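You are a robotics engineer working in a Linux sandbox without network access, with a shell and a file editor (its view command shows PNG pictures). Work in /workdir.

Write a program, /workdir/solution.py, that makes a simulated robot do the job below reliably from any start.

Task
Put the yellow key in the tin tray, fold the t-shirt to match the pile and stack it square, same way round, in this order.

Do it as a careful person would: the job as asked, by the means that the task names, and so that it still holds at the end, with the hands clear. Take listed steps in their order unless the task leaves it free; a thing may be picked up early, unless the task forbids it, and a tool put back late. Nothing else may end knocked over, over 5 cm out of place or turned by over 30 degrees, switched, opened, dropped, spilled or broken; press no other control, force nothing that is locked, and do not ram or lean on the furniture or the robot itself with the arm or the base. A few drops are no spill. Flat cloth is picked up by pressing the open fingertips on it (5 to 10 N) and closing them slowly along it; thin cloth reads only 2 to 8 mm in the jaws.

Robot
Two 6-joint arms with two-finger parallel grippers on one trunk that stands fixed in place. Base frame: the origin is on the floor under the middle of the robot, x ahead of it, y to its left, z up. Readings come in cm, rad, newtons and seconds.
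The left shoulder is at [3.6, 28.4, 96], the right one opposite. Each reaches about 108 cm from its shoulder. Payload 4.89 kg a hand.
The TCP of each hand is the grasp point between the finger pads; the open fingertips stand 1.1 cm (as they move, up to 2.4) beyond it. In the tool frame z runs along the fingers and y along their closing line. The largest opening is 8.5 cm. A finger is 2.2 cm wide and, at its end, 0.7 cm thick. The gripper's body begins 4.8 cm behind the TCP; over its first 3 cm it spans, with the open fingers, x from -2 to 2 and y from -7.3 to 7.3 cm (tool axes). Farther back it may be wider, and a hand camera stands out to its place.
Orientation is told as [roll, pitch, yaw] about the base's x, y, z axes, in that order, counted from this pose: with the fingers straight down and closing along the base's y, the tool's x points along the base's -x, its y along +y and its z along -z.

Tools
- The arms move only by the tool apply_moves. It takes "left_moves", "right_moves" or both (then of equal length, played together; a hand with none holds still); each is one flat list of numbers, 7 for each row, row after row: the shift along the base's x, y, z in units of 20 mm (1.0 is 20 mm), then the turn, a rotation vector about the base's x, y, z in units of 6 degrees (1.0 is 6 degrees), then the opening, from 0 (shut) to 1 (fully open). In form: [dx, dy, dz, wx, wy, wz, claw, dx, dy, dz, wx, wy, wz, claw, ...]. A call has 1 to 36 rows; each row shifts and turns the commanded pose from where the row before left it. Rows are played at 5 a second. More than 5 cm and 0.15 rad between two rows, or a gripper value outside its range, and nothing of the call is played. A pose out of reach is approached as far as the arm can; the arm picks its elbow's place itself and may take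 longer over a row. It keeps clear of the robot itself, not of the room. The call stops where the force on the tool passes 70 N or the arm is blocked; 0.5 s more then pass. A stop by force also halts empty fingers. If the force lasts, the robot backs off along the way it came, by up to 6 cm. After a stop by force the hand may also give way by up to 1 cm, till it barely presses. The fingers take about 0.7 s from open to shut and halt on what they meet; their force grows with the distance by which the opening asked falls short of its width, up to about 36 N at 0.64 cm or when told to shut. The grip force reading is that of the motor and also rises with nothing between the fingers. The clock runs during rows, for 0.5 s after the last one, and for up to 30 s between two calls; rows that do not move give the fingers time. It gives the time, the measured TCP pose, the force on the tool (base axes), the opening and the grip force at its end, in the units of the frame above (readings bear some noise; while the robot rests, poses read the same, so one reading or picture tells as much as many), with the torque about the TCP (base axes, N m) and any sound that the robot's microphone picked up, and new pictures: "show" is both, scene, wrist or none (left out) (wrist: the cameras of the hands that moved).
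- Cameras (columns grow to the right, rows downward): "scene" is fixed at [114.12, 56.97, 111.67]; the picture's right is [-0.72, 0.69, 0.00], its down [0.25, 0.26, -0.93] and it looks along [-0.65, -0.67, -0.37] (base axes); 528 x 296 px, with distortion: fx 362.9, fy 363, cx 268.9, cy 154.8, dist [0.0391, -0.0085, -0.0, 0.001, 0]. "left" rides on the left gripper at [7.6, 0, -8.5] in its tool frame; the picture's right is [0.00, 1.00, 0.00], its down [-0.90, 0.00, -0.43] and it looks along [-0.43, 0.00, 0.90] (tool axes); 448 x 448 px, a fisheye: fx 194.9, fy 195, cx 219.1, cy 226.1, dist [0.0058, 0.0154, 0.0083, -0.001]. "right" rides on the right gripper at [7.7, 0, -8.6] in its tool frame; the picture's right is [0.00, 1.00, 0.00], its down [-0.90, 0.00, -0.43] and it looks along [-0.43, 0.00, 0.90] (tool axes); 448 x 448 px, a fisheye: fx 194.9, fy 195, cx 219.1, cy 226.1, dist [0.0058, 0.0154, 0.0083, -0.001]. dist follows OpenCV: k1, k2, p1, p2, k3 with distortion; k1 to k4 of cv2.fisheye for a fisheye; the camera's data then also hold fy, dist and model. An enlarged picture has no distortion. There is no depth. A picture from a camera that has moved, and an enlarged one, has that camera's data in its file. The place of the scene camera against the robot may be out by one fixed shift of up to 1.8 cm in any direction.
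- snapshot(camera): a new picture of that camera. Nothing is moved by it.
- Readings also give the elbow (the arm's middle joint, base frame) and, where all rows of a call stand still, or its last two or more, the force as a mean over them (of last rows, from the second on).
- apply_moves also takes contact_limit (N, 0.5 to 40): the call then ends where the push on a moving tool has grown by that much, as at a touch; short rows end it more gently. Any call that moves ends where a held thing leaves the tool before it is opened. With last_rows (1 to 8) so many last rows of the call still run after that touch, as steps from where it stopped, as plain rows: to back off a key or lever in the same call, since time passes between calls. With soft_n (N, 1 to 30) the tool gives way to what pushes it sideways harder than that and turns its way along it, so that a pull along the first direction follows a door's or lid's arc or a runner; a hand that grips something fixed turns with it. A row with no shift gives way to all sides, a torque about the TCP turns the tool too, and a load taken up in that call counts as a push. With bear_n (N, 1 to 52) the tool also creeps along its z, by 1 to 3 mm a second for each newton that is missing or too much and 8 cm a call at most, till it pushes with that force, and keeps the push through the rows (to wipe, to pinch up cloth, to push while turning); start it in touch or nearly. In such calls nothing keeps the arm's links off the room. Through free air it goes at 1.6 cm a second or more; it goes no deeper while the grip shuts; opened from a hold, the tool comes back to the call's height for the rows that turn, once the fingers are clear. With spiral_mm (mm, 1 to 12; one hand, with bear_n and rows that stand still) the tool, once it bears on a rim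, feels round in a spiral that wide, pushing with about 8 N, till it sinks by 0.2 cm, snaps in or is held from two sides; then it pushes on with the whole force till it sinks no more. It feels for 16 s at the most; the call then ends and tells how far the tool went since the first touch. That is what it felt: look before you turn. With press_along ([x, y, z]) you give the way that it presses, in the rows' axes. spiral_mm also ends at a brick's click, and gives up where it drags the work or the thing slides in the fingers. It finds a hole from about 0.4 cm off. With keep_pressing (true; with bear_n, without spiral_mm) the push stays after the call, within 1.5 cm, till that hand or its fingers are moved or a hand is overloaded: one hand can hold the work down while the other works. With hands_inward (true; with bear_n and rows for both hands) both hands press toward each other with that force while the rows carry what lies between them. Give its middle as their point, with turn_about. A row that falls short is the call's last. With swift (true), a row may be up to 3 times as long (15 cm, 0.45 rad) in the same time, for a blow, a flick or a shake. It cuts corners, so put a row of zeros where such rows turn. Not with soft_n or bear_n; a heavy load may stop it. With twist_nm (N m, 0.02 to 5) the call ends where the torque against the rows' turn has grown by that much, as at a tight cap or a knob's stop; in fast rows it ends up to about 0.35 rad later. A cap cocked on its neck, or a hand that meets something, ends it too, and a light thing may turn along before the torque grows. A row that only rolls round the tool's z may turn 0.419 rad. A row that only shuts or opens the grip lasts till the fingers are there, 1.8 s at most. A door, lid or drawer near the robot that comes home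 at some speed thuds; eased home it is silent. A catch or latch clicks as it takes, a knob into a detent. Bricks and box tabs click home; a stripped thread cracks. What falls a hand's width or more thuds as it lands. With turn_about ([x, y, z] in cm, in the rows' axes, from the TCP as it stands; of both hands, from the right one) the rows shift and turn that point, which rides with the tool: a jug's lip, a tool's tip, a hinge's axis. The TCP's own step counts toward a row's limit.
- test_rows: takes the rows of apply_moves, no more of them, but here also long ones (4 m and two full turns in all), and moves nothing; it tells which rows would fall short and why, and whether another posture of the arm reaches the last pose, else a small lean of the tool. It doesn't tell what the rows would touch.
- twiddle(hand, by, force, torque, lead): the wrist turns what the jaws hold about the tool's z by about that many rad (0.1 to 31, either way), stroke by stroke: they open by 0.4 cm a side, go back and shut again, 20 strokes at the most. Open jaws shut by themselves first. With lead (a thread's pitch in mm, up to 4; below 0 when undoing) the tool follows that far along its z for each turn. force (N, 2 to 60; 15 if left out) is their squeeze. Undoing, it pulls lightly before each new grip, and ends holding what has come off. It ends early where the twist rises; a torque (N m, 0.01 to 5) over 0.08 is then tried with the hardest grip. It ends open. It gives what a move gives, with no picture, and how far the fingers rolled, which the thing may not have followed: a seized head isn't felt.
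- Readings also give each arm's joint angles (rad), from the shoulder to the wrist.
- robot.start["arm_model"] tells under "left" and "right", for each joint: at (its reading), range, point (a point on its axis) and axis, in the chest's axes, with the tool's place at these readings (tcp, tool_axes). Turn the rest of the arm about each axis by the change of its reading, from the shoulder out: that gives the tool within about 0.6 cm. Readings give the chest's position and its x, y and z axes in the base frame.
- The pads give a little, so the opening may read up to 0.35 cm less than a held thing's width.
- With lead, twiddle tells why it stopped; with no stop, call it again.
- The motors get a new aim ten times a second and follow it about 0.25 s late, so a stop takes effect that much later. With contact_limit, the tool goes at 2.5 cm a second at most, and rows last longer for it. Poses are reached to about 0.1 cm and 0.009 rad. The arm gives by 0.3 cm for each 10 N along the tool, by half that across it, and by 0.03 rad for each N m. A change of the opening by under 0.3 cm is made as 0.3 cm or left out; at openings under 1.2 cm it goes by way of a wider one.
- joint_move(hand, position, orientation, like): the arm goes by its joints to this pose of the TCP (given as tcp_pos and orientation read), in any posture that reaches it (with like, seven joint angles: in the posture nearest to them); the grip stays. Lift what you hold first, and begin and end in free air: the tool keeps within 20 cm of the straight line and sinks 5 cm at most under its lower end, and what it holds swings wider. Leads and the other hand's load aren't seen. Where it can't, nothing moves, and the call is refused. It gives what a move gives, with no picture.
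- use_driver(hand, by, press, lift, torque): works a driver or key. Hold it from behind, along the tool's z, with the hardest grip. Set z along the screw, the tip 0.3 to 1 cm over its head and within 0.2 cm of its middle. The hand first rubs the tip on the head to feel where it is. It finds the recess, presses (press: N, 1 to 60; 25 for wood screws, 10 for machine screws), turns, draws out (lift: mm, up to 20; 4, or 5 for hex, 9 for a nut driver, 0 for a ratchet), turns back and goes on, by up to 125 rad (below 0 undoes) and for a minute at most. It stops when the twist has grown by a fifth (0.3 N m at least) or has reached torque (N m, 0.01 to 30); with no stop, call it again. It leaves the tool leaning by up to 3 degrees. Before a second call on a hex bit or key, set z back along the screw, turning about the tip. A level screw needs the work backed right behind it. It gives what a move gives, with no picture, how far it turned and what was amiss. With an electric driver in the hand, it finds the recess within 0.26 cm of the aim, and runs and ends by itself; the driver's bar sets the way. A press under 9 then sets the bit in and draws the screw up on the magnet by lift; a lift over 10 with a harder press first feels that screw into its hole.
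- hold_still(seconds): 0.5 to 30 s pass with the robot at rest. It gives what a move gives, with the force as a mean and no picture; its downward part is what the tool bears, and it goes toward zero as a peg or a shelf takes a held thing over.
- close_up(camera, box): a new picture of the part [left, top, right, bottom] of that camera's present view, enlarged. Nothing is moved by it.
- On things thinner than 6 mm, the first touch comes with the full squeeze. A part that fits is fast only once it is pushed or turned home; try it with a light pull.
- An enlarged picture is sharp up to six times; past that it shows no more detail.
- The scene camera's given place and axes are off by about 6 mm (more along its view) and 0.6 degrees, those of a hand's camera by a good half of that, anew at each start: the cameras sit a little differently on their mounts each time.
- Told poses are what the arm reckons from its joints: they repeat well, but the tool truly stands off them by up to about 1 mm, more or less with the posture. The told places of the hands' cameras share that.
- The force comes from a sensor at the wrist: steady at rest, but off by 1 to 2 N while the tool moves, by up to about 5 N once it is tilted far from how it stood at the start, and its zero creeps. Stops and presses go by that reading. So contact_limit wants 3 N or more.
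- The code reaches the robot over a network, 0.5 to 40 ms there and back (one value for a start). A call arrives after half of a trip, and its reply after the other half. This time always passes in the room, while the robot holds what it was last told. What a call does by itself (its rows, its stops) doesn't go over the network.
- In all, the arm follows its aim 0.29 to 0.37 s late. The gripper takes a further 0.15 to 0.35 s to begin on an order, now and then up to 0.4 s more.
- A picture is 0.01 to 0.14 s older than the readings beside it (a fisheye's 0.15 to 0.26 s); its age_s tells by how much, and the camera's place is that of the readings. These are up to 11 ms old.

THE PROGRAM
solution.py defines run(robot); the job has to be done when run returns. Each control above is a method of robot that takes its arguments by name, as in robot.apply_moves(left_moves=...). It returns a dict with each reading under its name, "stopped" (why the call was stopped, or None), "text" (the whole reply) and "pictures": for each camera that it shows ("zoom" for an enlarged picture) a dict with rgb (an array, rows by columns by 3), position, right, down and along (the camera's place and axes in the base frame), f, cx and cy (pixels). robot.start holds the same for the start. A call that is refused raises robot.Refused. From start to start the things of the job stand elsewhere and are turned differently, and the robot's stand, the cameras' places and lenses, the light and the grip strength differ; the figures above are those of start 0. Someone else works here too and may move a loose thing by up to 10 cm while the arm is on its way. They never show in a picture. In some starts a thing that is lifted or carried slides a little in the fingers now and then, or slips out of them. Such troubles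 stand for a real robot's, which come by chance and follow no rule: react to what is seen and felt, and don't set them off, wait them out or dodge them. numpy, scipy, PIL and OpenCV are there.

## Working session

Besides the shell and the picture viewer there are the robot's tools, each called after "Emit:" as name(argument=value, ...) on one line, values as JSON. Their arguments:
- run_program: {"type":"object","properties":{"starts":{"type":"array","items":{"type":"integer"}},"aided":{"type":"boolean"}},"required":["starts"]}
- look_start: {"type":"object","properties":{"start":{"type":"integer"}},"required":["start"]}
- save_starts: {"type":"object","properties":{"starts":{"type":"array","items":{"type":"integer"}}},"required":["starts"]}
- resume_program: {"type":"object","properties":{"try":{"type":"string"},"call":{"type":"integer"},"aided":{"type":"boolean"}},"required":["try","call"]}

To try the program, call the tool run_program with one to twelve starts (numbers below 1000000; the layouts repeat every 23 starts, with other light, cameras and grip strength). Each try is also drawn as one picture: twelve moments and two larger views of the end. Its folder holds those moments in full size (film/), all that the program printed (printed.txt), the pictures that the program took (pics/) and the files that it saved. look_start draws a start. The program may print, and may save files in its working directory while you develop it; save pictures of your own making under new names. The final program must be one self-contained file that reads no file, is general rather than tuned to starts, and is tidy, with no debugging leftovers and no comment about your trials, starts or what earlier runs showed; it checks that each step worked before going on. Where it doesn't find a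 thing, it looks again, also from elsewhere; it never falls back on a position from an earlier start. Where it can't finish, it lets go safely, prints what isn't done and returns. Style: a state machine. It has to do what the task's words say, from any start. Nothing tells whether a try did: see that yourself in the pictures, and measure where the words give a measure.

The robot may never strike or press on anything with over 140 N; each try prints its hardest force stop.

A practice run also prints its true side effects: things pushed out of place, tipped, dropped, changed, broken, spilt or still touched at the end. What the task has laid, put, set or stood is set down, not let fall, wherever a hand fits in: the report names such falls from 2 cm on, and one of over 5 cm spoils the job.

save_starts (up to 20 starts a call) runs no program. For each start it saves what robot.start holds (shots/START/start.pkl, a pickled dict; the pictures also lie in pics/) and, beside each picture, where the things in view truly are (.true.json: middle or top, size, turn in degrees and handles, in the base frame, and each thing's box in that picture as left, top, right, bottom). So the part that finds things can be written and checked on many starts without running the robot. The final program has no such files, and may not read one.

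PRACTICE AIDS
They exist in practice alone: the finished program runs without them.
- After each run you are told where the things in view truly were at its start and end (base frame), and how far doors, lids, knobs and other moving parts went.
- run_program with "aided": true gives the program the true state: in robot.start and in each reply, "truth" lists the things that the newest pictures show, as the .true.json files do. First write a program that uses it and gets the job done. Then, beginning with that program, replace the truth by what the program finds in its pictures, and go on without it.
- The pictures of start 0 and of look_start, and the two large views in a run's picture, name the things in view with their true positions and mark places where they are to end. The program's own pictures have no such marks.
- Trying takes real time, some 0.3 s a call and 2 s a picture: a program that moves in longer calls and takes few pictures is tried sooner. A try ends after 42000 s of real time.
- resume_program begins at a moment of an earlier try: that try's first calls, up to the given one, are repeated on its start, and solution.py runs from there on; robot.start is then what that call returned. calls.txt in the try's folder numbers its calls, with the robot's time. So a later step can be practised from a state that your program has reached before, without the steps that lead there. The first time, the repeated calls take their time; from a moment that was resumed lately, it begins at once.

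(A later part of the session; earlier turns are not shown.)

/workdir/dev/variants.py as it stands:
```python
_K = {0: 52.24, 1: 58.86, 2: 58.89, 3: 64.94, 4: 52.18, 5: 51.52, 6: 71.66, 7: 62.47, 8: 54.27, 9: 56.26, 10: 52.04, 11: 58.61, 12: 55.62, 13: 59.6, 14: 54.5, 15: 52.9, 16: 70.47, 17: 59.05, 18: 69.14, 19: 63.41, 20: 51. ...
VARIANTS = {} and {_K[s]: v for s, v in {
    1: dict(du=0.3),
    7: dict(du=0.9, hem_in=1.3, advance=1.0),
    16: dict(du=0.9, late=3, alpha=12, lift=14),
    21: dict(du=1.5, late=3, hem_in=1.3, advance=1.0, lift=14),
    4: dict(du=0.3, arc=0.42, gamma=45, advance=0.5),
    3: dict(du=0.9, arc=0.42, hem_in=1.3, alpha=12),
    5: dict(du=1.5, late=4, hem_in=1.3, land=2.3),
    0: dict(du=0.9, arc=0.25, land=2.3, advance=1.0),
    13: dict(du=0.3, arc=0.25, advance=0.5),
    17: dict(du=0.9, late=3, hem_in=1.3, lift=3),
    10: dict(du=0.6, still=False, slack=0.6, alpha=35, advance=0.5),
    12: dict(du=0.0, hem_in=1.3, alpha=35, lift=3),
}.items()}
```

```bash
cd /workdir; ls; ls src dev runs | head -100; wc -l src/*.py dev/*.py; cat build.sh
```

```text
build.sh
dev
geo.py
layouts.py
mont.py
pics
runs
shots
solution.py
src
start0
v5.py
view
dev:
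e1.py
e2.py
e3.py
e4.py
e5.py
e6.py
env.py
fitcol.py
last.py
lib.py
lib2.py
mock.py
mock2.py
plan1.py
seq.py
sl.py
spy.py
stage.py
strip.py
t_see.py
t_see2.py
variants.py

runs:
003_start4
004_start14
004_start16
004_start21
005_start13
005_start16
005_start18
005_start21
005_start4
005_start5
006_start1
007_start0
007_start1
007_start10
007_start11
007_start2
007_start3
007_start4
007_start5
007_start6
007_start7
007_start8
007_start9
008_start0
008_start13
008_start14
008_start16
008_start17
008_start18
008_start20
008_start21
009_start22
010_start0
010_start1
010_start10
010_start12
010_start13
010_start16
010_start17
010_start21
010_start3
010_start4
010_start5
010_start7
011_start0
011_start1
011_start10
011_start12
011_start13
011_start16
011_start17
011_start21
011_start3
011_start4
011_start5
011_start7
012_start16

src:
a_head.py
b_see.py
c_move.py
d_job.py
   47 src/a_head.py
  249 src/b_see.py
  148 src/c_move.py
  416 src/d_job.py
   23 dev/e1.py
   37 dev/e2.py
  153 dev/e3.py
   50 dev/e4.py
   36 dev/e5.py
   26 dev/e6.py
   12 dev/env.py
   42 dev/fitcol.py
   12 dev/last.py
  104 dev/lib.py
   53 dev/lib2.py
   27 dev/mock.py
   87 dev/mock2.py
   42 dev/plan1.py
   12 dev/seq.py
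   12 dev/sl.py
   33 dev/spy.py
   51 dev/stage.py
   13 dev/strip.py
   23 dev/t_see.py
   25 dev/t_see2.py
   15 dev/variants.py
 1748 total
cd /workdir; cat src/a_head.py src/b_see.py src/c_move.py src/d_job.py > solution.py
if [ "$1" = dev ]; then cat dev/spy.py dev/variants.py >> solution.py; fi
```

```bash
cd /workdir; cat src/a_head.py src/b_see.py
```

```text
"""Put the yellow key in the tin tray, then fold the t-shirt and stack it on the pile.

The shirt lies face down with its hem toward the robot. One hand folds in each side, both hands
fold the hem up to the collar, and both turn the packet over sideways, like a page, onto the pile.
Lengths are in cm, angles in degrees and forces in N.
"""
from dataclasses import dataclass, replace

import cv2
import numpy as np
from scipy import ndimage
from scipy.optimize import least_squares
from scipy.spatial.distance import cdist
from scipy.spatial.transform import Rotation as Rot

HANDS = ('left', 'right')
UP = np.array([0.0, 0.0, 1.0])


class Trouble(Exception):
    """A step did not work."""


def rot(yaw=0.0, pitch=0.0, roll=0.0):
    """From fingers down: roll points them to the left, pitch points them ahead."""
    return Rot.from_euler('xyz', [roll, -pitch, yaw], degrees=True)


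@dataclass
class Frame:
    """A level frame: u ahead, v to the left, w up."""
    origin: np.ndarray
    yaw: float = 0.0

    def along(self, u, v, w=0.0):
        c, s = np.cos(np.radians(self.yaw)), np.sin(np.radians(self.yaw))
        return np.stack(np.broadcast_arrays(u * c - v * s, u * s + v * c, w), -1)

    def at(self, u, v, w=0.0):
        return self.origin + self.along(u, v, w)

    def local(self, point):
        return rot(-self.yaw).apply(point - self.origin)

    def moved(self, u=0.0, v=0.0, w=0.0, turn=0.0):
        return Frame(self.at(u, v, w), self.yaw + turn)


# ---------------------------------------------------------------- seeing

# Left half of a t-shirt's outline, from the middle of the hem to the middle of the neck.
HALF_OUTLINE = np.array([(0, 0), (0, 18.2), (29.5, 18.2), (28, 22), (38.4, 27.6), (45.3, 15.3),
                         (50, 5.8), (48.7, 3.2), (48.3, 0)])
NECK = 48.3


def outline_points():
    points = [a + (b - a) * t for a, b in zip(HALF_OUTLINE, HALF_OUTLINE[1:])
              for t in np.linspace(0, 1, int(np.linalg.norm(b - a)) + 1, endpoint=False)]
    return np.vstack([points, np.multiply(points, [1, -1])])


OUTLINE = outline_points()


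def disc(radius):
    return cv2.getStructuringElement(cv2.MORPH_ELLIPSE, (2 * radius + 1, 2 * radius + 1))


def morph(mask, operation, radius):
    return cv2.morphologyEx(mask.astype(np.uint8), operation, disc(max(1, round(radius)))) > 0


class View:
    """A hand camera's picture, redrawn as seen from straight above a frame's plane."""

    def __init__(self, picture, frame, us, vs, cell=0.2):
        self.frame, self.cell = frame, cell
        self.u, self.v = np.meshgrid(np.arange(*us, cell), np.arange(*vs, cell), indexing='ij')
        ray = frame.at(self.u, self.v) - picture['position']
        x, y, z = (ray @ picture[axis] for axis in ('right', 'down', 'along'))
        off_axis = np.hypot(x, y) + 1e-9
        angle = np.arctan2(off_axis, z)
        bent = angle * np.polyval([*picture['dist'][::-1], 1], angle ** 2) / off_axis
        column = (picture['f'] * x * bent + picture['cx']).astype(np.float32)
        row = (picture['fy'] * y * bent + picture['cy']).astype(np.float32)
        rgb = cv2.GaussianBlur(picture['rgb'].astype(np.float32), (0, 0), 0.6)
        rgb = cv2.remap(rgb, column, row, cv2.INTER_LINEAR) / self.white(picture['rgb'])
        r, g, b = np.moveaxis(rgb + 0.01, -1, 0)
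        self.grey = (r + g + b) / 3
        self.dark = r < 0.27
        self.red = (r - g > 0.25 * r) & (r - g > 1.6 * (g - b)) & ~self.dark
        self.yellow = np.clip(((g - b) / g - 0.04) / 0.2, 0, 1) * ((g - b > 1.1 * (r - g)) & (r > 0.95 * g) & ~self.dark)
        self.pale = (np.ptp(rgb, axis=-1) < 0.2 * self.grey) & (self.grey > 0.4)

    @staticmethod
    def white(rgb):
        """The colour that the white table top has in this picture."""
        pixels = rgb[::3, ::3].reshape(-1, 3).astype(float)
        low = pixels.min(1)
        return np.median(pixels[low > 0.8 * np.percentile(low, 97)], axis=0)

    def uv(self, mask):
        return np.c_[self.u[mask], self.v[mask]]

    def index(self, uv):
        return ((uv - [self.u[0, 0], self.v[0, 0]]) / self.cell).T

    def blobs(self, mask, smallest, largest=np.inf):
        """Connected parts of a mask with an area between those bounds, the largest first."""
        count, labels, stats, _ = cv2.connectedComponentsWithStats(mask.astype(np.uint8))
        areas = stats[:, cv2.CC_STAT_AREA] * self.cell ** 2
        return [labels == k for k in np.argsort(-areas) if k and smallest <= areas[k] <= largest]

    def cloth(self, smallest=150, bridge=0.6):
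        """Pieces of red cloth, their prints filled in, cut apart where they join more narrowly than bridge."""
        solid = morph(ndimage.binary_fill_holes(self.red), cv2.MORPH_OPEN, bridge / 2 / self.cell)
        return self.blobs(solid, smallest)

    def cloth_at(self, u, v):
        """The piece of cloth that lies nearest to a point."""
        pieces = self.cloth()
        if not pieces:
            raise Trouble('no cloth is in view')
        return min(pieces, key=lambda piece: np.linalg.norm(self.uv(piece) - [u, v], axis=1).min())

    def box(self, mask):
        """The tightest rectangle: a frame in its middle along its length, its length and width."""
        (u, v), (a, b), turn = cv2.minAreaRect(self.uv(mask).astype(np.float32))
        turn = (turn + (90 if a < b else 0) + 90) % 180 - 90
        return self.frame.moved(u, v, turn=turn), max(a, b), min(a, b)

    def search(self, score, turns, reach):
        """The frame at which a pattern scores best, and that score.

        score(mean, u, v, turn) rates every place at once: u and v are the pattern's own axes, and
        mean(image, part) is an image's mean over a part of the pattern.
        """
        def mean(image, part):
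            return cv2.filter2D(image.astype(np.float32), -1, (part / part.sum()).astype(np.float32),
                                borderType=cv2.BORDER_CONSTANT)

        def best(turn):
            u, v, _ = np.moveaxis(Frame(UP, -turn).along(*grid), -1, 0)
            scores = score(mean, u, v, turn)
            k = np.unravel_index(scores.argmax(), scores.shape)
            return scores[k], self.u[k], self.v[k], turn

        steps = round(reach / self.cell)
        grid = np.mgrid[-steps:steps + 1, -steps:steps + 1] * self.cell
        rough = max(map(best, turns))[3]
        value, u, v, turn = max(map(best, rough + np.linspace(-0.5, 0.5, 5) * (turns[1] - turns[0])))
        return self.frame.moved(u, v, turn=turn), value

    def sides(self, mask, u):
        """Right and left edge of a mask at each u."""
        rows = np.clip(np.round((np.atleast_1d(u) - self.u[0, 0]) / self.cell).astype(int), 0, len(mask) - 1)
        return self.spans(mask[rows], self.v[0])

    def ends(self, mask, v):
        """Near and far edge of a mask at each v."""
        columns = np.round((np.atleast_1d(v) - self.v[0, 0]) / self.cell).astype(int)
        return self.spans(mask.T[columns], self.u[:, 0])

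    def spans(self, lines, places):
        if not lines.any(1).all():
            raise Trouble('the cloth is not where it should be')
        return places[lines.argmax(1)] - self.cell / 2, places[::-1][lines[:, ::-1].argmax(1)] + self.cell / 2


def table_view(picture, height):
    return View(picture, Frame(np.array([0, 0, height])), (36, 128), (-58, 84), 0.3)


def table_height(pictures):
    """The level at which both hand cameras see the flat cloth in the same place."""
    def agreement(height):
        a, b = (View(pictures[h], Frame(np.array([0, 0, height])), (45, 115), (-10, 70), 0.7) for h in HANDS)
        return (a.red & b.red).sum() / (1 + ((a.red | b.red) & ~a.dark & ~b.dark).sum())
    rough = max(np.arange(60.0, 90.0, 2.0), key=agreement)
    return max(rough + np.arange(-1.5, 1.6, 0.3), key=agreement)


def table_top(view):
    """Mask of the table top, with all that lies on it."""
    parts = view.blobs(morph(view.pale, cv2.MORPH_OPEN, 0.5 / view.cell), 250)
    if not parts:
        raise Trouble('the table is not in view')
    hull = cv2.convexHull(np.argwhere(parts[0])[:, ::-1].astype(np.int32))
    return cv2.fillConvexPoly(np.zeros(view.red.shape, np.uint8), hull, 1) > 0


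def table_edge(picture, height):
    """How far ahead the table begins."""
    view = table_view(picture, height)
    solid = morph(morph(view.pale & (view.grey > 0.55) | view.red & (view.grey > 0.35), cv2.MORPH_CLOSE, 2), cv2.MORPH_OPEN, 4)
    near = np.abs(view.v[0] - picture['position'][1]) < 25
    return view.u[np.argmax(solid[:, near].mean(1) > 0.7), 0]


def fit_outline(views, model, guess):
    """Lay points of the shirt's outline on the edges of the cloth: the frame and the share that fits."""
    frame = views[0].frame
    rim = np.zeros(views[0].red.shape, bool)
    for view in views:
        cloth = ndimage.binary_fill_holes(view.red)
        rim |= morph(cloth, cv2.MORPH_GRADIENT, 1) & ~morph(view.dark, cv2.MORPH_DILATE, 0.5 / view.cell)
    distance = ndimage.distance_transform_edt(~rim) * views[0].cell
    distance = ndimage.gaussian_filter(distance, 1.0)
    middle = model.mean(0)

    def placed(q):
        return frame.moved(q[0], q[1], turn=q[2]).moved(*-middle)

    def misses(q):
        uv = frame.local(placed(q).at(*model.T))[:, :2]
        return ndimage.map_coordinates(distance, views[0].index(uv), order=1, mode='nearest')

    q = np.array([*frame.local(guess.at(*middle))[:2], guess.yaw - frame.yaw])
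    for slack in (2.0, 0.4):
        q = q + least_squares(lambda step: misses(q + step - 1), np.ones(3), loss='cauchy', f_scale=slack,
                              diff_step=0.03, max_nfev=25).x - 1
    return placed(q), np.mean(misses(q) < 0.6)


def find_shirt(picture, height):
    """The flat shirt's frame, in the middle of its hem, or None."""
    view = table_view(picture, height + 0.2)
    view.red &= table_top(view)
    for piece in view.cloth(900, 9)[:1]:
        middle = view.frame.at(*view.uv(piece).mean(0))
        fits = [fit_outline([view], OUTLINE, Frame(middle, yaw).moved(-25.5)) for yaw in (-25, 0, 25)]
        frame, share = max(fits, key=lambda fit: fit[1])
        if share > 0.6:
            return frame
    return None


def rectangle(view, mask):
    """A folded piece near the middle of a view: a frame in its middle, its length and its width."""
    uv = view.uv(mask)
    us = np.linspace(*np.percentile(uv[:, 0], [17, 80]), 15)
    right, left = view.sides(mask, us)
    slope, offset = np.polyfit(us, (right + left) / 2, 1)
    frame = view.frame.moved(0, offset, turn=np.degrees(np.arctan(slope)))
    u = frame.local(view.frame.at(*uv.T))[:, 0]
    near, far = np.percentile(u, [0.3, 99.7])
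    return frame.moved((near + far) / 2), far - near, np.percentile(left - right, 80)


def find_pile(picture, height):
    """A rough frame in the middle of the pile's top, or None."""
    view = table_view(picture, height)
    view.red &= table_top(view)
    for piece in view.cloth(300, 9):
        frame, length, width = view.box(piece)
        if length < 34 and piece.sum() * view.cell ** 2 > 0.75 * length * width:
            return Frame(frame.origin, (frame.yaw + 45) % 90 - 45)
    return None


def find_key(view):
    """A frame in the middle of the key, with u from its head to its blade, or None."""
    ground = ndimage.median_filter(view.grey[::3, ::3], round(1.2 / view.cell) | 1)
    ground = cv2.resize(ground, view.grey.shape[::-1])
    marked = np.maximum(view.yellow, np.clip(np.abs(view.grey / ground - 1) / 0.15, 0, 0.7))

    def score(mean, u, v, turn):
        butt = (np.abs(u + 3.5) < 0.4) & (np.abs(v) < 0.7)
        collar = (np.abs(u - 0.1) < 0.4) & (np.abs(v) < 0.8)
        blade = (np.abs(u - 2.1) < 1.6) & (np.abs(v) < 0.4)
        around = (np.abs(u) < 5.2) & (np.abs(v) < 2.2) & ((np.abs(u) > 4.3) | (np.abs(v) > np.where(u > 1, 0.9, 1.4)))
        head = np.sqrt(np.maximum(0, mean(view.yellow, butt) * mean(view.yellow, collar)))
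        return head * (0.4 + 0.6 * mean(marked, blade)) - mean(view.yellow, around)

    frame, value = view.search(score, np.arange(0, 360, 12), 5.8)
    return frame if value > 0.3 else None


def find_tray(view):
    """A frame in the middle of the tray's rim, along its length, or None."""
    shade = ndimage.gaussian_filter(np.log(view.grey + 0.1), 0.1 / view.cell)
    du, dv = np.array(np.gradient(shade)) / view.cell
    bare = ~morph(view.red, cv2.MORPH_DILATE, 0.5 / view.cell)

    def score(mean, u, v, turn):
        c, s = np.cos(np.radians(turn)), np.sin(np.radians(turn))
        lengthwise, crosswise = np.abs(du * c + dv * s), np.abs(dv * c - du * s)
        ends, sides = (np.clip((a - b) / 0.6, 0, 1) * bare for a, b in ((lengthwise, crosswise), (crosswise, lengthwise)))
        walls = [mean(ends, (np.abs(u - k * 5.2) < 0.45) & (np.abs(v) < 3.6)) for k in (-1, 1)]
        walls += [mean(sides, (np.abs(v - k * 3.95) < 0.45) & (np.abs(u) < 4.8)) for k in (-1, 1)]
        return np.prod(np.maximum(walls, 0), axis=0) ** 0.25

    frame, value = view.search(score, np.arange(-90, 90, 8), 7.2)
    return frame if value > 0.3 else None
```

```bash
cd /workdir; cat src/c_move.py
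```

```text
# ---------------------------------------------------------------- moving

FINGER = 2.35           # from the TCP to the fingertips
FULL_OPENING = 8.5
TILTS = Rot.from_rotvec([(a, b, 0) for a in range(-56, 57, 4) for b in range(-56, 57, 4)], degrees=True)


@dataclass
class Goal:
    """Where a hand's fingertips go. None keeps the attitude or opening; onward is reach to keep in hand."""
    tip: np.ndarray
    attitude: Rot = None
    opening: float = None
    onward: np.ndarray = 0.0


def fingers(attitude):
    return attitude.apply(-UP)


class Arms:
    """Both arms: their readings, and moves that stay within reach and apart from each other."""

    def __init__(self, robot):
        self.robot = robot
        self.now = dict(robot.start)
        self.opening = {h: min(self.gap(h), FULL_OPENING) for h in HANDS}
        self.base = {h: np.add(self.now['chest position'], self.now['arm_model'][h]['point'][0]) for h in HANDS}
        self.floor = 0.0

    def attitude(self, hand):
        return Rot.from_euler('xyz', self.now[hand + '_orientation'])

    def tip(self, hand):
        return self.now[hand + '_tcp_pos'] + FINGER * fingers(self.attitude(hand))

    def gap(self, hand):
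        return self.now[hand + '_finger_gap']

    def links(self, hand, tip, attitudes):
        """For each attitude: the reach to spare, the camera's height, and balls that cover the arm."""
        side = 1 if hand == 'left' else -1
        base, z = self.base[hand], fingers(attitudes)
        palm, wrist = tip - 10.4 * z, tip - 26.55 * z
        camera = palm + attitudes.apply([-9, 0, 0])
        x, y, _ = (wrist - base).T
        heading = np.arctan2(y, x) + side * np.arcsin(13.4 / np.maximum(np.hypot(x, y), 14))
        ahead = np.c_[np.cos(heading), np.sin(heading), 0 * x]
        across = np.cross(UP, ahead)
        link = np.cross(z, across)
        link /= np.linalg.norm(link, axis=1, keepdims=True)
        knuckle = wrist - 10 * link
        forearm = knuckle + side * 12.7 * across
        out, up = np.sum((knuckle - base) * ahead, 1), knuckle[:, 2] - base[2]
        span = np.hypot(out, up)
        rise = np.arctan2(up, out) + np.arccos(np.clip((span ** 2 + 42.5 ** 2 - 39.2 ** 2) / (85 * span), -1, 1))
        elbow = base + 42.5 * (np.cos(rise)[:, None] * ahead + np.sin(rise)[:, None] * UP)
        parts = [(palm, wrist - 3.2 * z, 4.0, 6), (camera, camera, 1.5, 1), (wrist, knuckle - 3 * link, 4.1, 4),
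                 (knuckle, forearm, 4.3, 4), (forearm, forearm + 0.2 * (elbow - forearm), 5.4, 2),
                 (forearm + 0.35 * (elbow - forearm), elbow, 7.8, 6)]
        centres = np.concatenate([np.linspace(a, b, n, axis=1) for a, b, _, n in parts], axis=1)
        radii = np.concatenate([[radius] * n for _, _, radius, n in parts])
        return np.minimum(81.7 - span, span - 16.5), camera[:, 2], centres, radii

    def spare(self, hand, tip, attitude):
        return self.links(hand, tip, Rot.concatenate([attitude]))[0][0]

    def lean(self, goals, margin=1.5):
        """Tilt the hands as little as it takes to reach their goals and to keep apart."""
        options = {}
        for hand, goal in goals.items():
            attitudes = TILTS * goal.attitude
            reach, camera, centres, radii = self.links(hand, goal.tip + goal.onward, attitudes)
            cost = (np.degrees(TILTS.magnitude()) ** 2 + 1e4 * np.maximum(0, 0.7 - reach)
                    + 3e3 * np.maximum(0, self.floor + 3 - camera))
            keep = np.argsort(cost)[np.r_[:30, 30:330:6]]
            options[hand] = attitudes[keep], cost[keep], centres[keep]
        best = dict.fromkeys(goals, 0)
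        if len(goals) == 2:
            (_, cost_l, balls_l), (_, cost_r, balls_r) = options['left'], options['right']
            apart = cdist(np.vstack(balls_l), np.vstack(balls_r)).reshape(len(cost_l), len(radii), len(cost_r), -1)
            apart = ((apart - radii).min(3) - radii[:, None]).min(1)
            cost = cost_l[:, None] + cost_r + 3e3 * np.maximum(0, margin - apart)
            best = dict(zip(HANDS, np.unravel_index(cost.argmin(), cost.shape)))
        return {h: replace(goal, attitude=options[h][0][int(best[h])]) for h, goal in goals.items()}

    def level(self, hand, tip, yaw):
        """The attitudes that reach a point with both fingertips at one height, the plainest first."""
        turn, pitch = np.mgrid[-30:31:5, -38:39:2].reshape(2, -1)
        attitudes = Rot.from_euler('yz', np.c_[-pitch, yaw + turn], degrees=True)
        reach = self.links(hand, tip, attitudes)[0]
        return [attitudes[int(k)] for k in np.argsort(2 * turn ** 2 + pitch ** 2) if reach[k] > 0.6]

    def rows(self, stops, step):
        """The rows that lead through stops, each a goal for one or both hands."""
        state = {h: Goal(self.tip(h), self.attitude(h), self.opening[h]) for h in stops[0]}
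        rows = {h: [] for h in state}
        for stop in stops:
            legs = {}
            for hand, goal in stop.items():
                old = state[hand]
                new = state[hand] = Goal(goal.tip, old.attitude if goal.attitude is None else goal.attitude,
                                         old.opening if goal.opening is None else goal.opening)
                shift = new.tip - old.tip - FINGER * (fingers(new.attitude) - fingers(old.attitude))
                legs[hand] = shift, (new.attitude * old.attitude.inv()).as_rotvec(degrees=True), old.opening, new.opening
            count = int(np.ceil(max(max(np.linalg.norm(shift) / step, np.linalg.norm(turn) / 8.3, 1)
                                    for shift, turn, _, _ in legs.values())))
            for hand, (shift, turn, first, last) in legs.items():
                rows[hand] += [[*shift / count / 2, *turn / count / 6, opening / FULL_OPENING]
                               for opening in np.linspace(first, last, count + 1)[1:]]
        return {h: np.array(rows[h]) for h in rows}

    def move(self, *stops, step=4.8, **options):
        """Go through stops in rows of up to step cm. Before a picture the arms get time to settle."""
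        rows = self.rows(stops + stops[-1:] * 3 * ('show' in options), step)
        for first in range(0, max(map(len, rows.values())), 36):
            batch = {h: rows[h][first:first + 36] for h in rows}
            reply = self.robot.apply_moves(**{h + '_moves': batch[h].ravel().tolist() for h in batch}, **options)
            self.now.update(reply)
            self.opening.update({h: batch[h][-1, 6] * FULL_OPENING for h in batch})
            if reply['stopped']:
                break
        if 'contact_limit' not in options and any(np.linalg.norm(self.tip(h) - stops[-1][h].tip) > 3 for h in rows):
            raise Trouble('a hand did not get where it was sent')
        return reply

    def travel(self, *stops, **options):
        """Move with the hands tilted as needed, the farther apart if the robot finds the way too tight."""
        for margin in (1.5, 3.5, 6.0):
            leaning = [self.lean(stop, margin) for stop in stops]
            rows = self.rows(leaning, 12)
            if len(rows) == 1 or 'other arm' not in self.robot.test_rows(
                    **{h + '_moves': rows[h][:36].ravel().tolist() for h in rows})['text']:
                break
        return self.move(*leaning, **options)

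    def shift(self, hands, offset, opening=None):
        """A stop at which hands stand shifted from where they are now."""
        return {h: Goal(self.tip(h) + offset, None, opening) for h in hands}

    def touch(self, hand, depth=3.0):
        """Lower a hand until it touches something; the height of its lower fingertip."""
        if not self.move(self.shift([hand], -depth * UP), step=0.5, contact_limit=3.5)['stopped']:
            raise Trouble('the fingers found nothing to touch')
        across, jaws = np.abs(self.attitude(hand).as_matrix()[2, :2])
        return self.tip(hand)[2] - 1.1 * across - (self.gap(hand) / 2 + 0.7) * jaws
```

```bash
cd /workdir; cat src/d_job.py
```

```text
# ---------------------------------------------------------------- the job

PINCH = 3.6             # opening from which flat cloth is pinched
SCOOP = 5.0             # opening from which a folded edge is taken
KEY_HEAD = -1.9         # from the middle of the key to the middle of its head
HALF_WIDTH = 10.5       # of a folded shirt
PILE_HEIGHT = 4.1
SLEEVE_SPOTS = [(37.3, 26), (38, 24.8), (35.5, 25), (38.5, 23.5), (33.5, 23.8), (37, 22.3)]
HAND_CORNERS = np.array([(a * x, b * y, z) for x, y, z in ((1.1, 2.5, 0), (1.1, 2.7, 2), (1.1, 2.9, 3.7), (1.4, 4.4, 5), (2, 4.9, 7))
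                         for a in (-1, 0, 1) for b in (-1, 1)])
P = dict(du=1.5, late=3, arc=0.27, slack=-0.7, hem_in=1.3, hem_side=2.2, land=2.2, hem_left=1.2, hem_far=0.8, alpha=25, advance=0.8,
         beta=35, lift=8, brush=0.0, gamma=55, corner=1.5, end=-1.2, drop=1.6, force_short=None, far=20.0)


def hold(yaw, swing, skew, bend):
    """Attitude of a hand on a cloth's side edge.

    The cloth leaves the edge downward, or swung to the left; the fingers point into it, skewed
    ahead, and bent out of its plane.
    """
    return rot(yaw) * rot(roll=swing) * rot(pitch=skew) * rot(roll=bend)


class Job:
    """A state machine: each state does one step, checks it and returns the next state."""

    def __init__(self, robot):
        self.arms = Arms(robot)
        self.setbacks = self.misses = self.drags = 0
        self.table = self.edge = None
        self.touched = np.inf
        self.shirt = self.pile = self.tray = self.key = self.packet = None

    # ---- shared moves

    def look(self, **places):
        """Hold hand cameras over places and take their pictures; after a miss, from elsewhere."""
        turn = 2.4 * self.misses
        aside = (self.misses > 0) * np.array([-5 * np.cos(turn), 7 * np.sin(turn), 0])
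        goals = {h: Goal(place + aside + [9.5, 0, -9.4], rot(pitch=10), FULL_OPENING) for h, place in places.items()}
        return self.arms.travel(goals, show='wrist')['pictures']

    def around(self, picture, point, height, reach):
        frame = Frame(np.array([point[0], point[1], self.table + height]))
        return View(picture, frame, (-reach, reach), (-reach, reach))

    def park(self, hand):
        self.arms.move({hand: Goal(np.array([56, 48 if hand == 'left' else -32, self.table + 24]), rot())})

    def pinch(self, hands, inward):
        """Press the open fingertips on the cloth and shut them along it; the inner finger stays put."""
        arms = self.arms
        if max(arms.touch(h, 4) for h in hands) > self.table + 1.1:
            raise Trouble('something is in the way of the fingers')
        slide = inward * PINCH / 2
        stops = [arms.shift(hands, -0.24 * UP)]
        stops += [arms.shift(hands, (0.07 * t - 0.24) * UP + (t - 0.2) * slide, PINCH * (1 - t)) for t in (0.25, 0.5, 0.75, 1)]
        stops += [arms.shift(hands, -0.17 * UP + slide)] * 3
        arms.move(*stops)
        self.check_grip(hands)

    def scoop(self, edges, yaw, skew):
        """Take a folded right edge at these points: one finger slides in under it, the other presses on it."""
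        arms, hands = self.arms, list(edges)
        goals = arms.lean({h: Goal(edges[h] + rot(yaw).apply([0, 2, 0]), hold(yaw, 90, skew[h], P['alpha'] - 90)) for h in hands})
        jaws = {h: goals[h].attitude.apply([0, 1, 0]) for h in hands}
        inward = {h: (jaws[h] - jaws[h][2] * UP) / np.hypot(*jaws[h][:2]) for h in hands}
        spots = {h: edges[h] - 0.9 * inward[h] + SCOOP / 2 * jaws[h] for h in hands}
        for hand in hands:
            arms.move({hand: Goal(spots[hand] + 9 * UP, goals[hand].attitude, SCOOP)})
        arms.move({h: Goal(spots[h] + 1.6 * UP) for h in hands}, step=4)
        for hand in hands:
            arms.touch(hand, 4)
        advance = P['advance'] + 0.7 * min(self.misses, 2)
        arms.move(*[{h: Goal(arms.tip(h) - (0.15 + t * max(0, SCOOP / 2 * jaws[h][2] - 0.45)) * UP + t * advance * inward[h],
                             None, SCOOP * (1 - t)) for h in hands} for t in (0, 0.25, 0.5, 0.75, 1, 1, 1)])

    def check_grip(self, hands, thickness=0.1):
        if any(self.arms.gap(h) < thickness for h in hands):
            raise Trouble('the cloth is not in the fingers')

    def brush_off(self, hands, outward, rise=0.0):
        """Let go of an edge and stroke it flat on the way out."""
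        arms = self.arms
        arms.move(*[arms.shift(hands, rise * UP + d * outward, 2.2) for d in (0.15, 0.4, 0.8, 4.5)],
                  arms.shift(hands, 4.5 * outward + 7 * UP - [2, 0, 0]), step=2.5)

    def let_go(self):
        """Set down whatever the hands hold, and lift them clear."""
        arms = self.arms
        holding = [h for h in HANDS if arms.opening[h] < 2 and arms.gap(h) > arms.opening[h] + 0.1]
        if holding:
            ahead = max(0, self.edge + 5 - min(arms.tip(h)[0] for h in holding))
            if ahead:
                arms.move(arms.shift(holding, [ahead, 0, 0]))
            depth = min(arms.tip(h)[2] for h in holding) - self.table - 1.5
            if depth > 0.5:
                arms.move(arms.shift(holding, -depth * UP), step=1, contact_limit=4)
            arms.move(arms.shift(holding, 0 * UP, 3.4))
        low = [h for h in HANDS if arms.tip(h)[2] < arms.floor + 12]
        if low:
            arms.move(arms.shift(low, 12 * UP - [2, 0, 0]))

    # ---- the key

    def survey(self):
        z = self.arms.base['left'][2]
        pictures = self.look(left=np.array([68, 32, z + 22]), right=np.array([66, -16, z + 16]))
        self.table = self.arms.floor = table_height(pictures)
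        self.edge = table_edge(pictures['left'], self.table)
        self.shirt = find_shirt(pictures['left'], self.table) or self.shirt
        self.pile = find_pile(pictures['right'], self.table + PILE_HEIGHT - 0.8) or self.pile
        self.key = find_key(self.around(pictures['right'], (68, -8), 1.2, 30)) or self.key
        self.tray = find_tray(self.around(pictures['right'], (68, -16), 1.8, 30)) or self.tray
        for name in ('shirt', 'pile', 'key', 'tray'):
            if getattr(self, name) is None:
                raise Trouble(f'the {name} is not in view')
        return self.take_key

    def take_key(self):
        arms = self.arms
        for _ in range(4):
            yaw = (self.key.yaw + 90) % 180 - 90
            above = self.key.at(KEY_HEAD, 0, 6)
            picture = arms.move({'right': Goal(above, rot(yaw), 4.4)}, show='wrist')['pictures']['right']
            key = find_key(self.around(picture, above, 1.2, 17))
            if key is None:
                raise Trouble('the key is not where it was')
            self.key = key
            if np.linalg.norm(key.at(KEY_HEAD, 0, 6) - above) < 2:
                break
        head = self.key.at(KEY_HEAD, 0)
        yaw += (self.key.yaw - yaw + 90) % 180 - 90
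        arms.move({'right': Goal(head + 3 * UP, rot(yaw))}, {'right': Goal(head + 1.4 * UP)}, step=3)
        ground = arms.touch('right', 5) + 0.25
        arms.move(arms.shift(['right'], 0.6 * UP), arms.shift(['right'], 0.6 * UP, 1.3))
        arms.move(arms.shift(['right'], 4.3 * UP))
        if not 1.5 < arms.gap('right') < 2.6:
            raise Trouble('the key is not in the fingers')
        self.touched = self.table = arms.floor = min(ground, self.touched)
        self.key_turn = self.key.yaw - yaw
        return self.put_key

    def carry_key(self, *goals, **options):
        reply = self.arms.move(*[{'right': goal} for goal in goals], **options)
        if self.arms.gap('right') < 1.5:
            raise Trouble('the key has slipped out of the fingers')
        return reply

    def put_key(self):
        arms = self.arms
        for _ in range(4):
            yaw = np.degrees(arms.attitude('right').as_euler('xyz')[2])
            yaw = min((self.tray.yaw + k for k in (-180, 0, 180) if abs(self.tray.yaw + k) < 115), key=lambda a: abs(a - yaw))
            above = Frame(np.array([*self.tray.origin[:2], self.table]), yaw).at(5.5, 0, 4.8)
            picture = self.carry_key(Goal(above, rot(yaw)), show='wrist')['pictures']['right']
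            tray = find_tray(self.around(picture, self.tray.origin, 1.8, 19))
            if tray is None:
                raise Trouble('the tray is not where it was')
            old, self.tray = self.tray, tray
            if np.linalg.norm((tray.origin - old.origin)[:2]) < 2:
                break
        yaw += (self.tray.yaw - yaw + 90) % 180 - 90
        spot = Frame(self.tray.origin, yaw + self.key_turn).at(KEY_HEAD, 0)
        self.carry_key(Goal(spot + 3 * UP, rot(yaw)), Goal(spot + 0.6 * UP), step=3)
        arms.touch('right')
        arms.move(arms.shift(['right'], 0 * UP, 3.4), arms.shift(['right'], 6 * UP))
        self.key = self.tray
        return self.check_key

    def check_key(self):
        """Look for the key and the tray at a slant, at which the tin does not glare."""
        middle = (self.tray.origin + self.key.origin) / 2
        picture = self.look(right=middle + [-13, 0, 25])['right']
        key, tray = find_key(self.around(picture, middle, 1.3, 27)), find_tray(self.around(picture, middle, 1.8, 27))
        self.key, self.tray = key or self.key, tray or self.tray
        if key is None or tray is None:
            raise Trouble('the key and the tray are not both in view')
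        inside = np.all(np.abs(tray.local(key.at(np.array([-3.5, 3.5]), 0))[:, :2]) < [5.6, 4.3])
        return self.see_shirt if inside else self.take_key

    # ---- the sides

    def shirt_view(self, part):
        """Look at the shirt from above and place it anew by that part of its outline."""
        x, y, _ = self.shirt.at(17, 0)
        picture = self.look(left=np.array([min(x, 82), y, self.table + 40]))['left']
        view = View(picture, self.shirt.moved(w=self.table + 0.5 - self.shirt.origin[2]), (-12, 62), (-38, 38))
        shirt, share = fit_outline([view], OUTLINE[part], self.shirt)
        print('share', round(share, 2))
        if share < 0.5:
            self.shirt = find_shirt(picture, self.table) or self.shirt
            raise Trouble('the shirt is not where it was')
        self.shirt = shirt.moved(w=self.table - shirt.origin[2])
        return view

    def edges(self, view, us):
        """The right and left edge of the cloth at these places along the shirt, from its middle line."""
        return [self.shirt.local(view.frame.at(us, v))[:, 1] for v in view.sides(view.cloth_at(25, 0), us)]

    def see_shirt(self):
        self.park('right')
        self.shirt_view(OUTLINE[:, 0] >= 0)
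        return self.fold_right

    def sleeve_grip(self, side):
        """A spot on a sleeve, and an attitude in which the left hand gets there clear of the pile."""
        for u, v in np.roll(SLEEVE_SPOTS, -self.misses, axis=0):
            spot = self.shirt.at(u, side * v)
            for attitude in self.arms.level('left', spot, self.shirt.yaw):
                corners = spot + attitude.apply(HAND_CORNERS)
                beside = np.any(np.abs(self.pile.local(corners)[:, :2]) > [12.6, 11.6], axis=1)
                if np.all(beside | (corners[:, 2] > self.table + PILE_HEIGHT)):
                    return spot, attitude
        raise Trouble('a sleeve is out of reach')

    def fold_side(self, side, crease):
        """Turn one side in by its sleeve, so that the crease lies that far from the shirt's middle."""
        arms, shirt = self.arms, self.shirt
        inward = shirt.along(0, -side)
        spot, attitude = self.sleeve_grip(side)
        print('spot', shirt.local(spot).round(1), attitude.as_euler('xyz', degrees=True).round())
        arms.move({'left': Goal(spot + 8 * UP, attitude, PINCH)}, {'left': Goal(spot + 1.8 * UP)})
        self.pinch(['left'], inward)
        start = arms.tip('left')
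        turn = attitude.as_euler('xyz', degrees=True)[2] - shirt.yaw
        way = 2 * (side * shirt.local(spot)[1] - PINCH / 2 - crease + P['slack'])
        end = start + way * inward
        end[2] = self.table + (1.7 if side < 0 else 2.1)
        stops = []
        for angle in np.linspace(0, np.pi, 9)[1:]:
            part = (1 - np.cos(angle)) / 2
            tip = start + (end - start) * part + shirt.along(P['du'] * part ** P['late'], 0, P['arc'] * way * np.sin(angle))
            stops.append({'left': Goal(tip, rot(shirt.yaw + turn * (1 - part), 0, side * 42 * part), onward=4.5 * part * inward)})
        arms.travel(*stops, step=4)
        self.check_grip(['left'])
        self.brush_off(['left'], inward, 0.4)

    def fold_right(self):
        self.fold_side(-1, HALF_WIDTH)
        return self.see_half

    def see_half(self):
        right, _ = self.edges(self.shirt_view(OUTLINE[:, 1] > -7), np.array([3.0, 12, 22, 32, 38, 42]))
        print('right edge', right.round(1))
        self.right_edge = -np.median(right)
        return self.fold_right if right[4] < -24 else self.fold_left

    def fold_left(self):
        self.fold_side(1, np.clip(2 * HALF_WIDTH - self.right_edge, HALF_WIDTH - 0.7, HALF_WIDTH + 0.7))
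        return self.see_strip

    def see_strip(self):
        view = self.shirt_view(np.abs(OUTLINE[:, 1]) < 7)
        right, left = self.edges(view, np.array([3.0, 12, 22, 32, 38, 42]))
        print('edges', right.round(1), left.round(1))
        if left[4] > 24:
            return self.fold_left
        strip = view.cloth_at(25, 0)
        us = np.linspace(4, 42, 20)
        right, left = view.sides(strip, us)
        slope, offset = np.polyfit(us, (right + left) / 2, 1)
        self.apart = min(np.mean((left - right)[:2]) / 2, 11.3) - P['hem_side']
        vs = offset + self.apart * np.array([1, -1])
        hem = view.ends(strip, vs)[0]
        self.strip = view.frame.moved(hem.mean(), offset, -0.5, np.degrees(np.arctan(slope)))
        self.hem_spots = {h: view.frame.at(u + P['hem_in'], v, -0.5) for h, u, v in zip(HANDS, hem, vs)}
        return self.fold_hem

    # ---- the hem

    def plan_drag(self):
        """Where the crease will lie once the strip is dragged within both arms' reach."""
        hem, tail = self.strip.at(2, 0), self.strip.at(38, 0)
        goal = np.array([max(31, self.edge - 18.5), 0, self.table])
        goal[1] = min(tail[1], hem[1] + (goal[0] - hem[0]) * np.tan(np.radians(self.strip.yaw)))
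        for point in np.linspace(hem, goal, 12):
            tail = point + 36 * (tail - point) / np.linalg.norm(tail - point)
        return Frame(goal, np.degrees(np.arctan2(tail[1] - goal[1], tail[0] - goal[0]))).moved(21)

    def on_hem(self, frame, u, w, pitch, onward=0.0):
        return {h: Goal(frame.at(u, side * self.apart, w), rot(frame.yaw, pitch) * rot(-90 * side), onward=frame.along(onward, 0))
                for h, side in zip(HANDS, (1, -1))}

    def hem_arc(self, crease, angles):
        for angle in angles:
            radius = 20.2 - 2.2 * np.sin(np.radians(angle))
            yield self.on_hem(crease, radius * np.cos(np.radians(angle)), P['land'] + (radius - P['land']) * np.sin(np.radians(angle)),
                              np.interp(angle, [0, 160], [-25, 20]), np.interp(angle, [0, 90], [4.5, 0]))

    def fold_hem(self):
        arms, strip, spots = self.arms, self.strip, self.hem_spots
        crease = self.plan_drag()
        attitudes = {h: arms.level(h, spots[h], strip.yaw + turn)[:1] for h, turn in zip(HANDS, (-90, 90))}
        if not all(attitudes.values()):
            raise Trouble('the hem is out of reach')
        arms.move(*[{h: Goal(spots[h] + strip.along(0, side * v, w), attitudes[h][0], PINCH) for h, side in zip(HANDS, (1, -1))}
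                    for v, w in ((4, 11), (0, 6), (0, 1.5))])
        self.pinch(HANDS, strip.along(1, 0))
        lifted = {h: Goal(spots[h] + strip.along(1, 0, 3), attitudes[h][0]) for h in HANDS}
        pictures = arms.travel(lifted, self.on_hem(crease, -21, 6, 20), *self.hem_arc(crease, (135, 110, 85)), step=4, show='wrist')['pictures']
        self.check_grip(HANDS)
        views = [View(pictures[h], crease.moved(w=0.4), (8, 40), (-20, 20)) for h in HANDS]
        pieces = [view.cloth_at(15, 0) for view in views]
        far = np.median([view.ends(piece, np.linspace(-7, 7, 9))[1] for view, piece in zip(views, pieces)])
        us = np.linspace(11, far - 4, 8)
        middle = (views[0].sides(pieces[0], us)[1] + views[1].sides(pieces[1], us)[0]) / 2
        collar, share = fit_outline(views, OUTLINE[(np.abs(OUTLINE[:, 1]) < 9.5) & (OUTLINE[:, 0] > 40)], crease.moved(far - 48.8, middle.mean()))
        neck = crease.local(collar.at(NECK, 0))[0] if share > 0.7 else far - 0.4
        turn = np.clip(np.degrees(np.arctan(np.polyfit(us, middle, 1)[0])), -6, 6)
        print('far', round(far, 1), 'middle', middle[[0, -1]].round(1), 'neck', round(neck, 1), 'share', round(share, 2))
        crease = crease.moved(neck, middle[-1], turn=turn).moved(P['hem_far'] - 23.5)
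        arms.travel(*self.hem_arc(crease.moved(0, P['hem_left']), (60, 40, 20, 0)), step=4)
        self.brush_off(HANDS, crease.along(1, 0), P['brush'])
        self.packet = crease.moved(11.6)
        return self.see_packet

    # ---- the pile

    def see_packet(self):
        self.pile.origin[2] = self.table + PILE_HEIGHT - 0.8
        pictures = self.look(left=self.packet.at(-2, 0, 30), right=self.pile.at(-4, 0, 30))
        for _ in range(2):
            view = View(pictures['right'], self.pile, (-22, 22), (-22, 22))
            self.pile, *self.pile_size = rectangle(view, view.cloth_at(0, 0))
            view = View(pictures['left'], self.packet.moved(w=0.8), (-22, 22), (-22, 22))
            self.packet, *self.size = rectangle(view, view.cloth_at(0, 0))
            self.packet.origin[2] = self.table
        print('packet', self.packet, np.round(self.size, 1), 'pile', self.pile, np.round(self.pile_size, 1))
        if self.size[0] > 30 or self.size[1] > 28:
            raise Trouble('the shirt is not folded to the size of the pile')
        us = np.array([P['corner'], P['far']]) - self.size[0] / 2
        vs = view.sides(view.cloth_at(0, 0), np.maximum(us, 2.5 - self.size[0] / 2))[0]
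        self.edge_spots = {h: view.frame.at(u, v, -0.8) for h, u, v in zip(HANDS, us, vs)}
        return self.stack

    def stack(self):
        arms, packet, pile = self.arms, self.packet, self.pile.moved(w=0.8)
        skew = {'left': P['beta'], 'right': 0}
        half = self.size[1] / 2
        self.scoop(self.edge_spots, packet.yaw, skew)
        self.check_grip(['left'], 0.25)
        self.check_grip(['right'], 0.55)
        held = {h: packet.local(arms.tip(h)) for h in HANDS}
        edge = np.mean([held[h][1] for h in HANDS])
        hang = half - edge

        def both(frame, v, w, swing=0, bend=0, onward=0.0):
            return {h: Goal(frame.at(held[h][0], v, w), hold(frame.yaw, swing, skew[h], bend), onward=frame.along(0, onward)) for h in HANDS}

        def reaches(v):
            goal = arms.lean({'left': both(pile, v, hang + 2)['left']})['left']
            return arms.spare('left', goal.tip, goal.attitude) > 0.3

        start = next((v for v in np.arange(-half - 1.5, 0, 0.5) if reaches(v)), None)
        if start is None:
            raise Trouble('the pile is out of reach')
        start = P['force_short'] or start
        end = max(0, start + half - 0.5) - edge + P['end']
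        print('held', np.round(list(held.values()), 1).tolist(), 'half', round(half, 1), 'start', round(start, 1), 'end', round(end, 1))
        arms.travel(*[both(packet, edge + P['lift'] * part, w, swing, bend) for part, w, swing, bend in
                      ((0.1, 4, 75, -52), (0.45, 11, 45, -30), (0.85, 19, 20, -12), (1, hang + 8, 0, 0))], step=3)
        self.check_grip(HANDS)
        arms.travel(*[both(pile, start + v, hang + 3.8) for v in (28, 20, 13, 6)], *[both(pile, start, hang + 2)] * 3, step=3)
        g = P['gamma']
        arms.travel(*[both(pile, start + (end - start) * part, P['drop'] + (hang - P['drop']) * height, swing, bend, 4.5 * part ** 3)
                      for part, height, swing, bend in
                      ((0.06, 0.94, 0, 0), (0.33, 0.72, -12, 2), (0.6, 0.47, -30, g - 45), (0.84, 0.2, -60, g - 22), (1, 0, -90, g))], step=2.5)
        self.brush_off(HANDS, pile.along(0, 1), 0.1)
        self.park('left')
        return self.see_stack

    def see_stack(self):
        picture = self.look(right=self.pile.at(-4, 0, 30))['right']
        view = View(picture, self.pile.moved(w=2.8), (-22, 22), (-22, 22))
        cloth = view.cloth_at(0, 0)
        motif = morph(cloth, cv2.MORPH_ERODE, 3) & view.pale
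        if motif.sum() * view.cell ** 2 < 5:
            raise Trouble('the shirt does not lie front up')
        self.offset = view.uv(motif)[:, 1].mean()
        uv = view.uv(cloth)
        print('offset', round(self.offset, 1), 'outline', np.percentile(uv, [0.5, 99.5], axis=0).T.round(1).tolist())
        return self.square if self.offset > 2 and self.drags < 2 else None

    def square(self):
        """Draw the shirt to the right by the middle of its edge."""
        arms, pile = self.arms, self.pile.moved(w=0.8)
        self.drags += 1
        edge = self.offset - self.size[1] / 2
        self.scoop({'right': pile.at(0, edge + 0.3)}, pile.yaw, {'right': 0})
        self.check_grip(['right'], 0.3)
        arms.move(arms.shift(['right'], pile.along(0, -1.5, 1)), arms.shift(['right'], pile.along(0, -self.offset - 0.5, 1)), step=1.5)
        self.brush_off(['right'], pile.along(0, -1))
        return self.see_stack


def run(robot):
    job = Job(robot)
    again = {job.take_key: job.check_key, job.put_key: job.check_key, job.fold_right: job.see_half, job.fold_left: job.see_strip,
             job.fold_hem: job.see_strip, job.stack: job.see_packet, job.square: job.see_stack}
    state, failed = job.survey, None
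    for _ in range(45):
        print('STATE', state.__name__, job.arms.now['time'])
        try:
            done, state = state, state()
            if done == failed:
                job.misses = 0
        except (Trouble, robot.Refused) as trouble:
            print('TROUBLE', trouble)
            job.misses += 1
            job.let_go()
            failed, state = state, again.get(state, state) if job.misses < 4 else None
        if state is None:
            return
```

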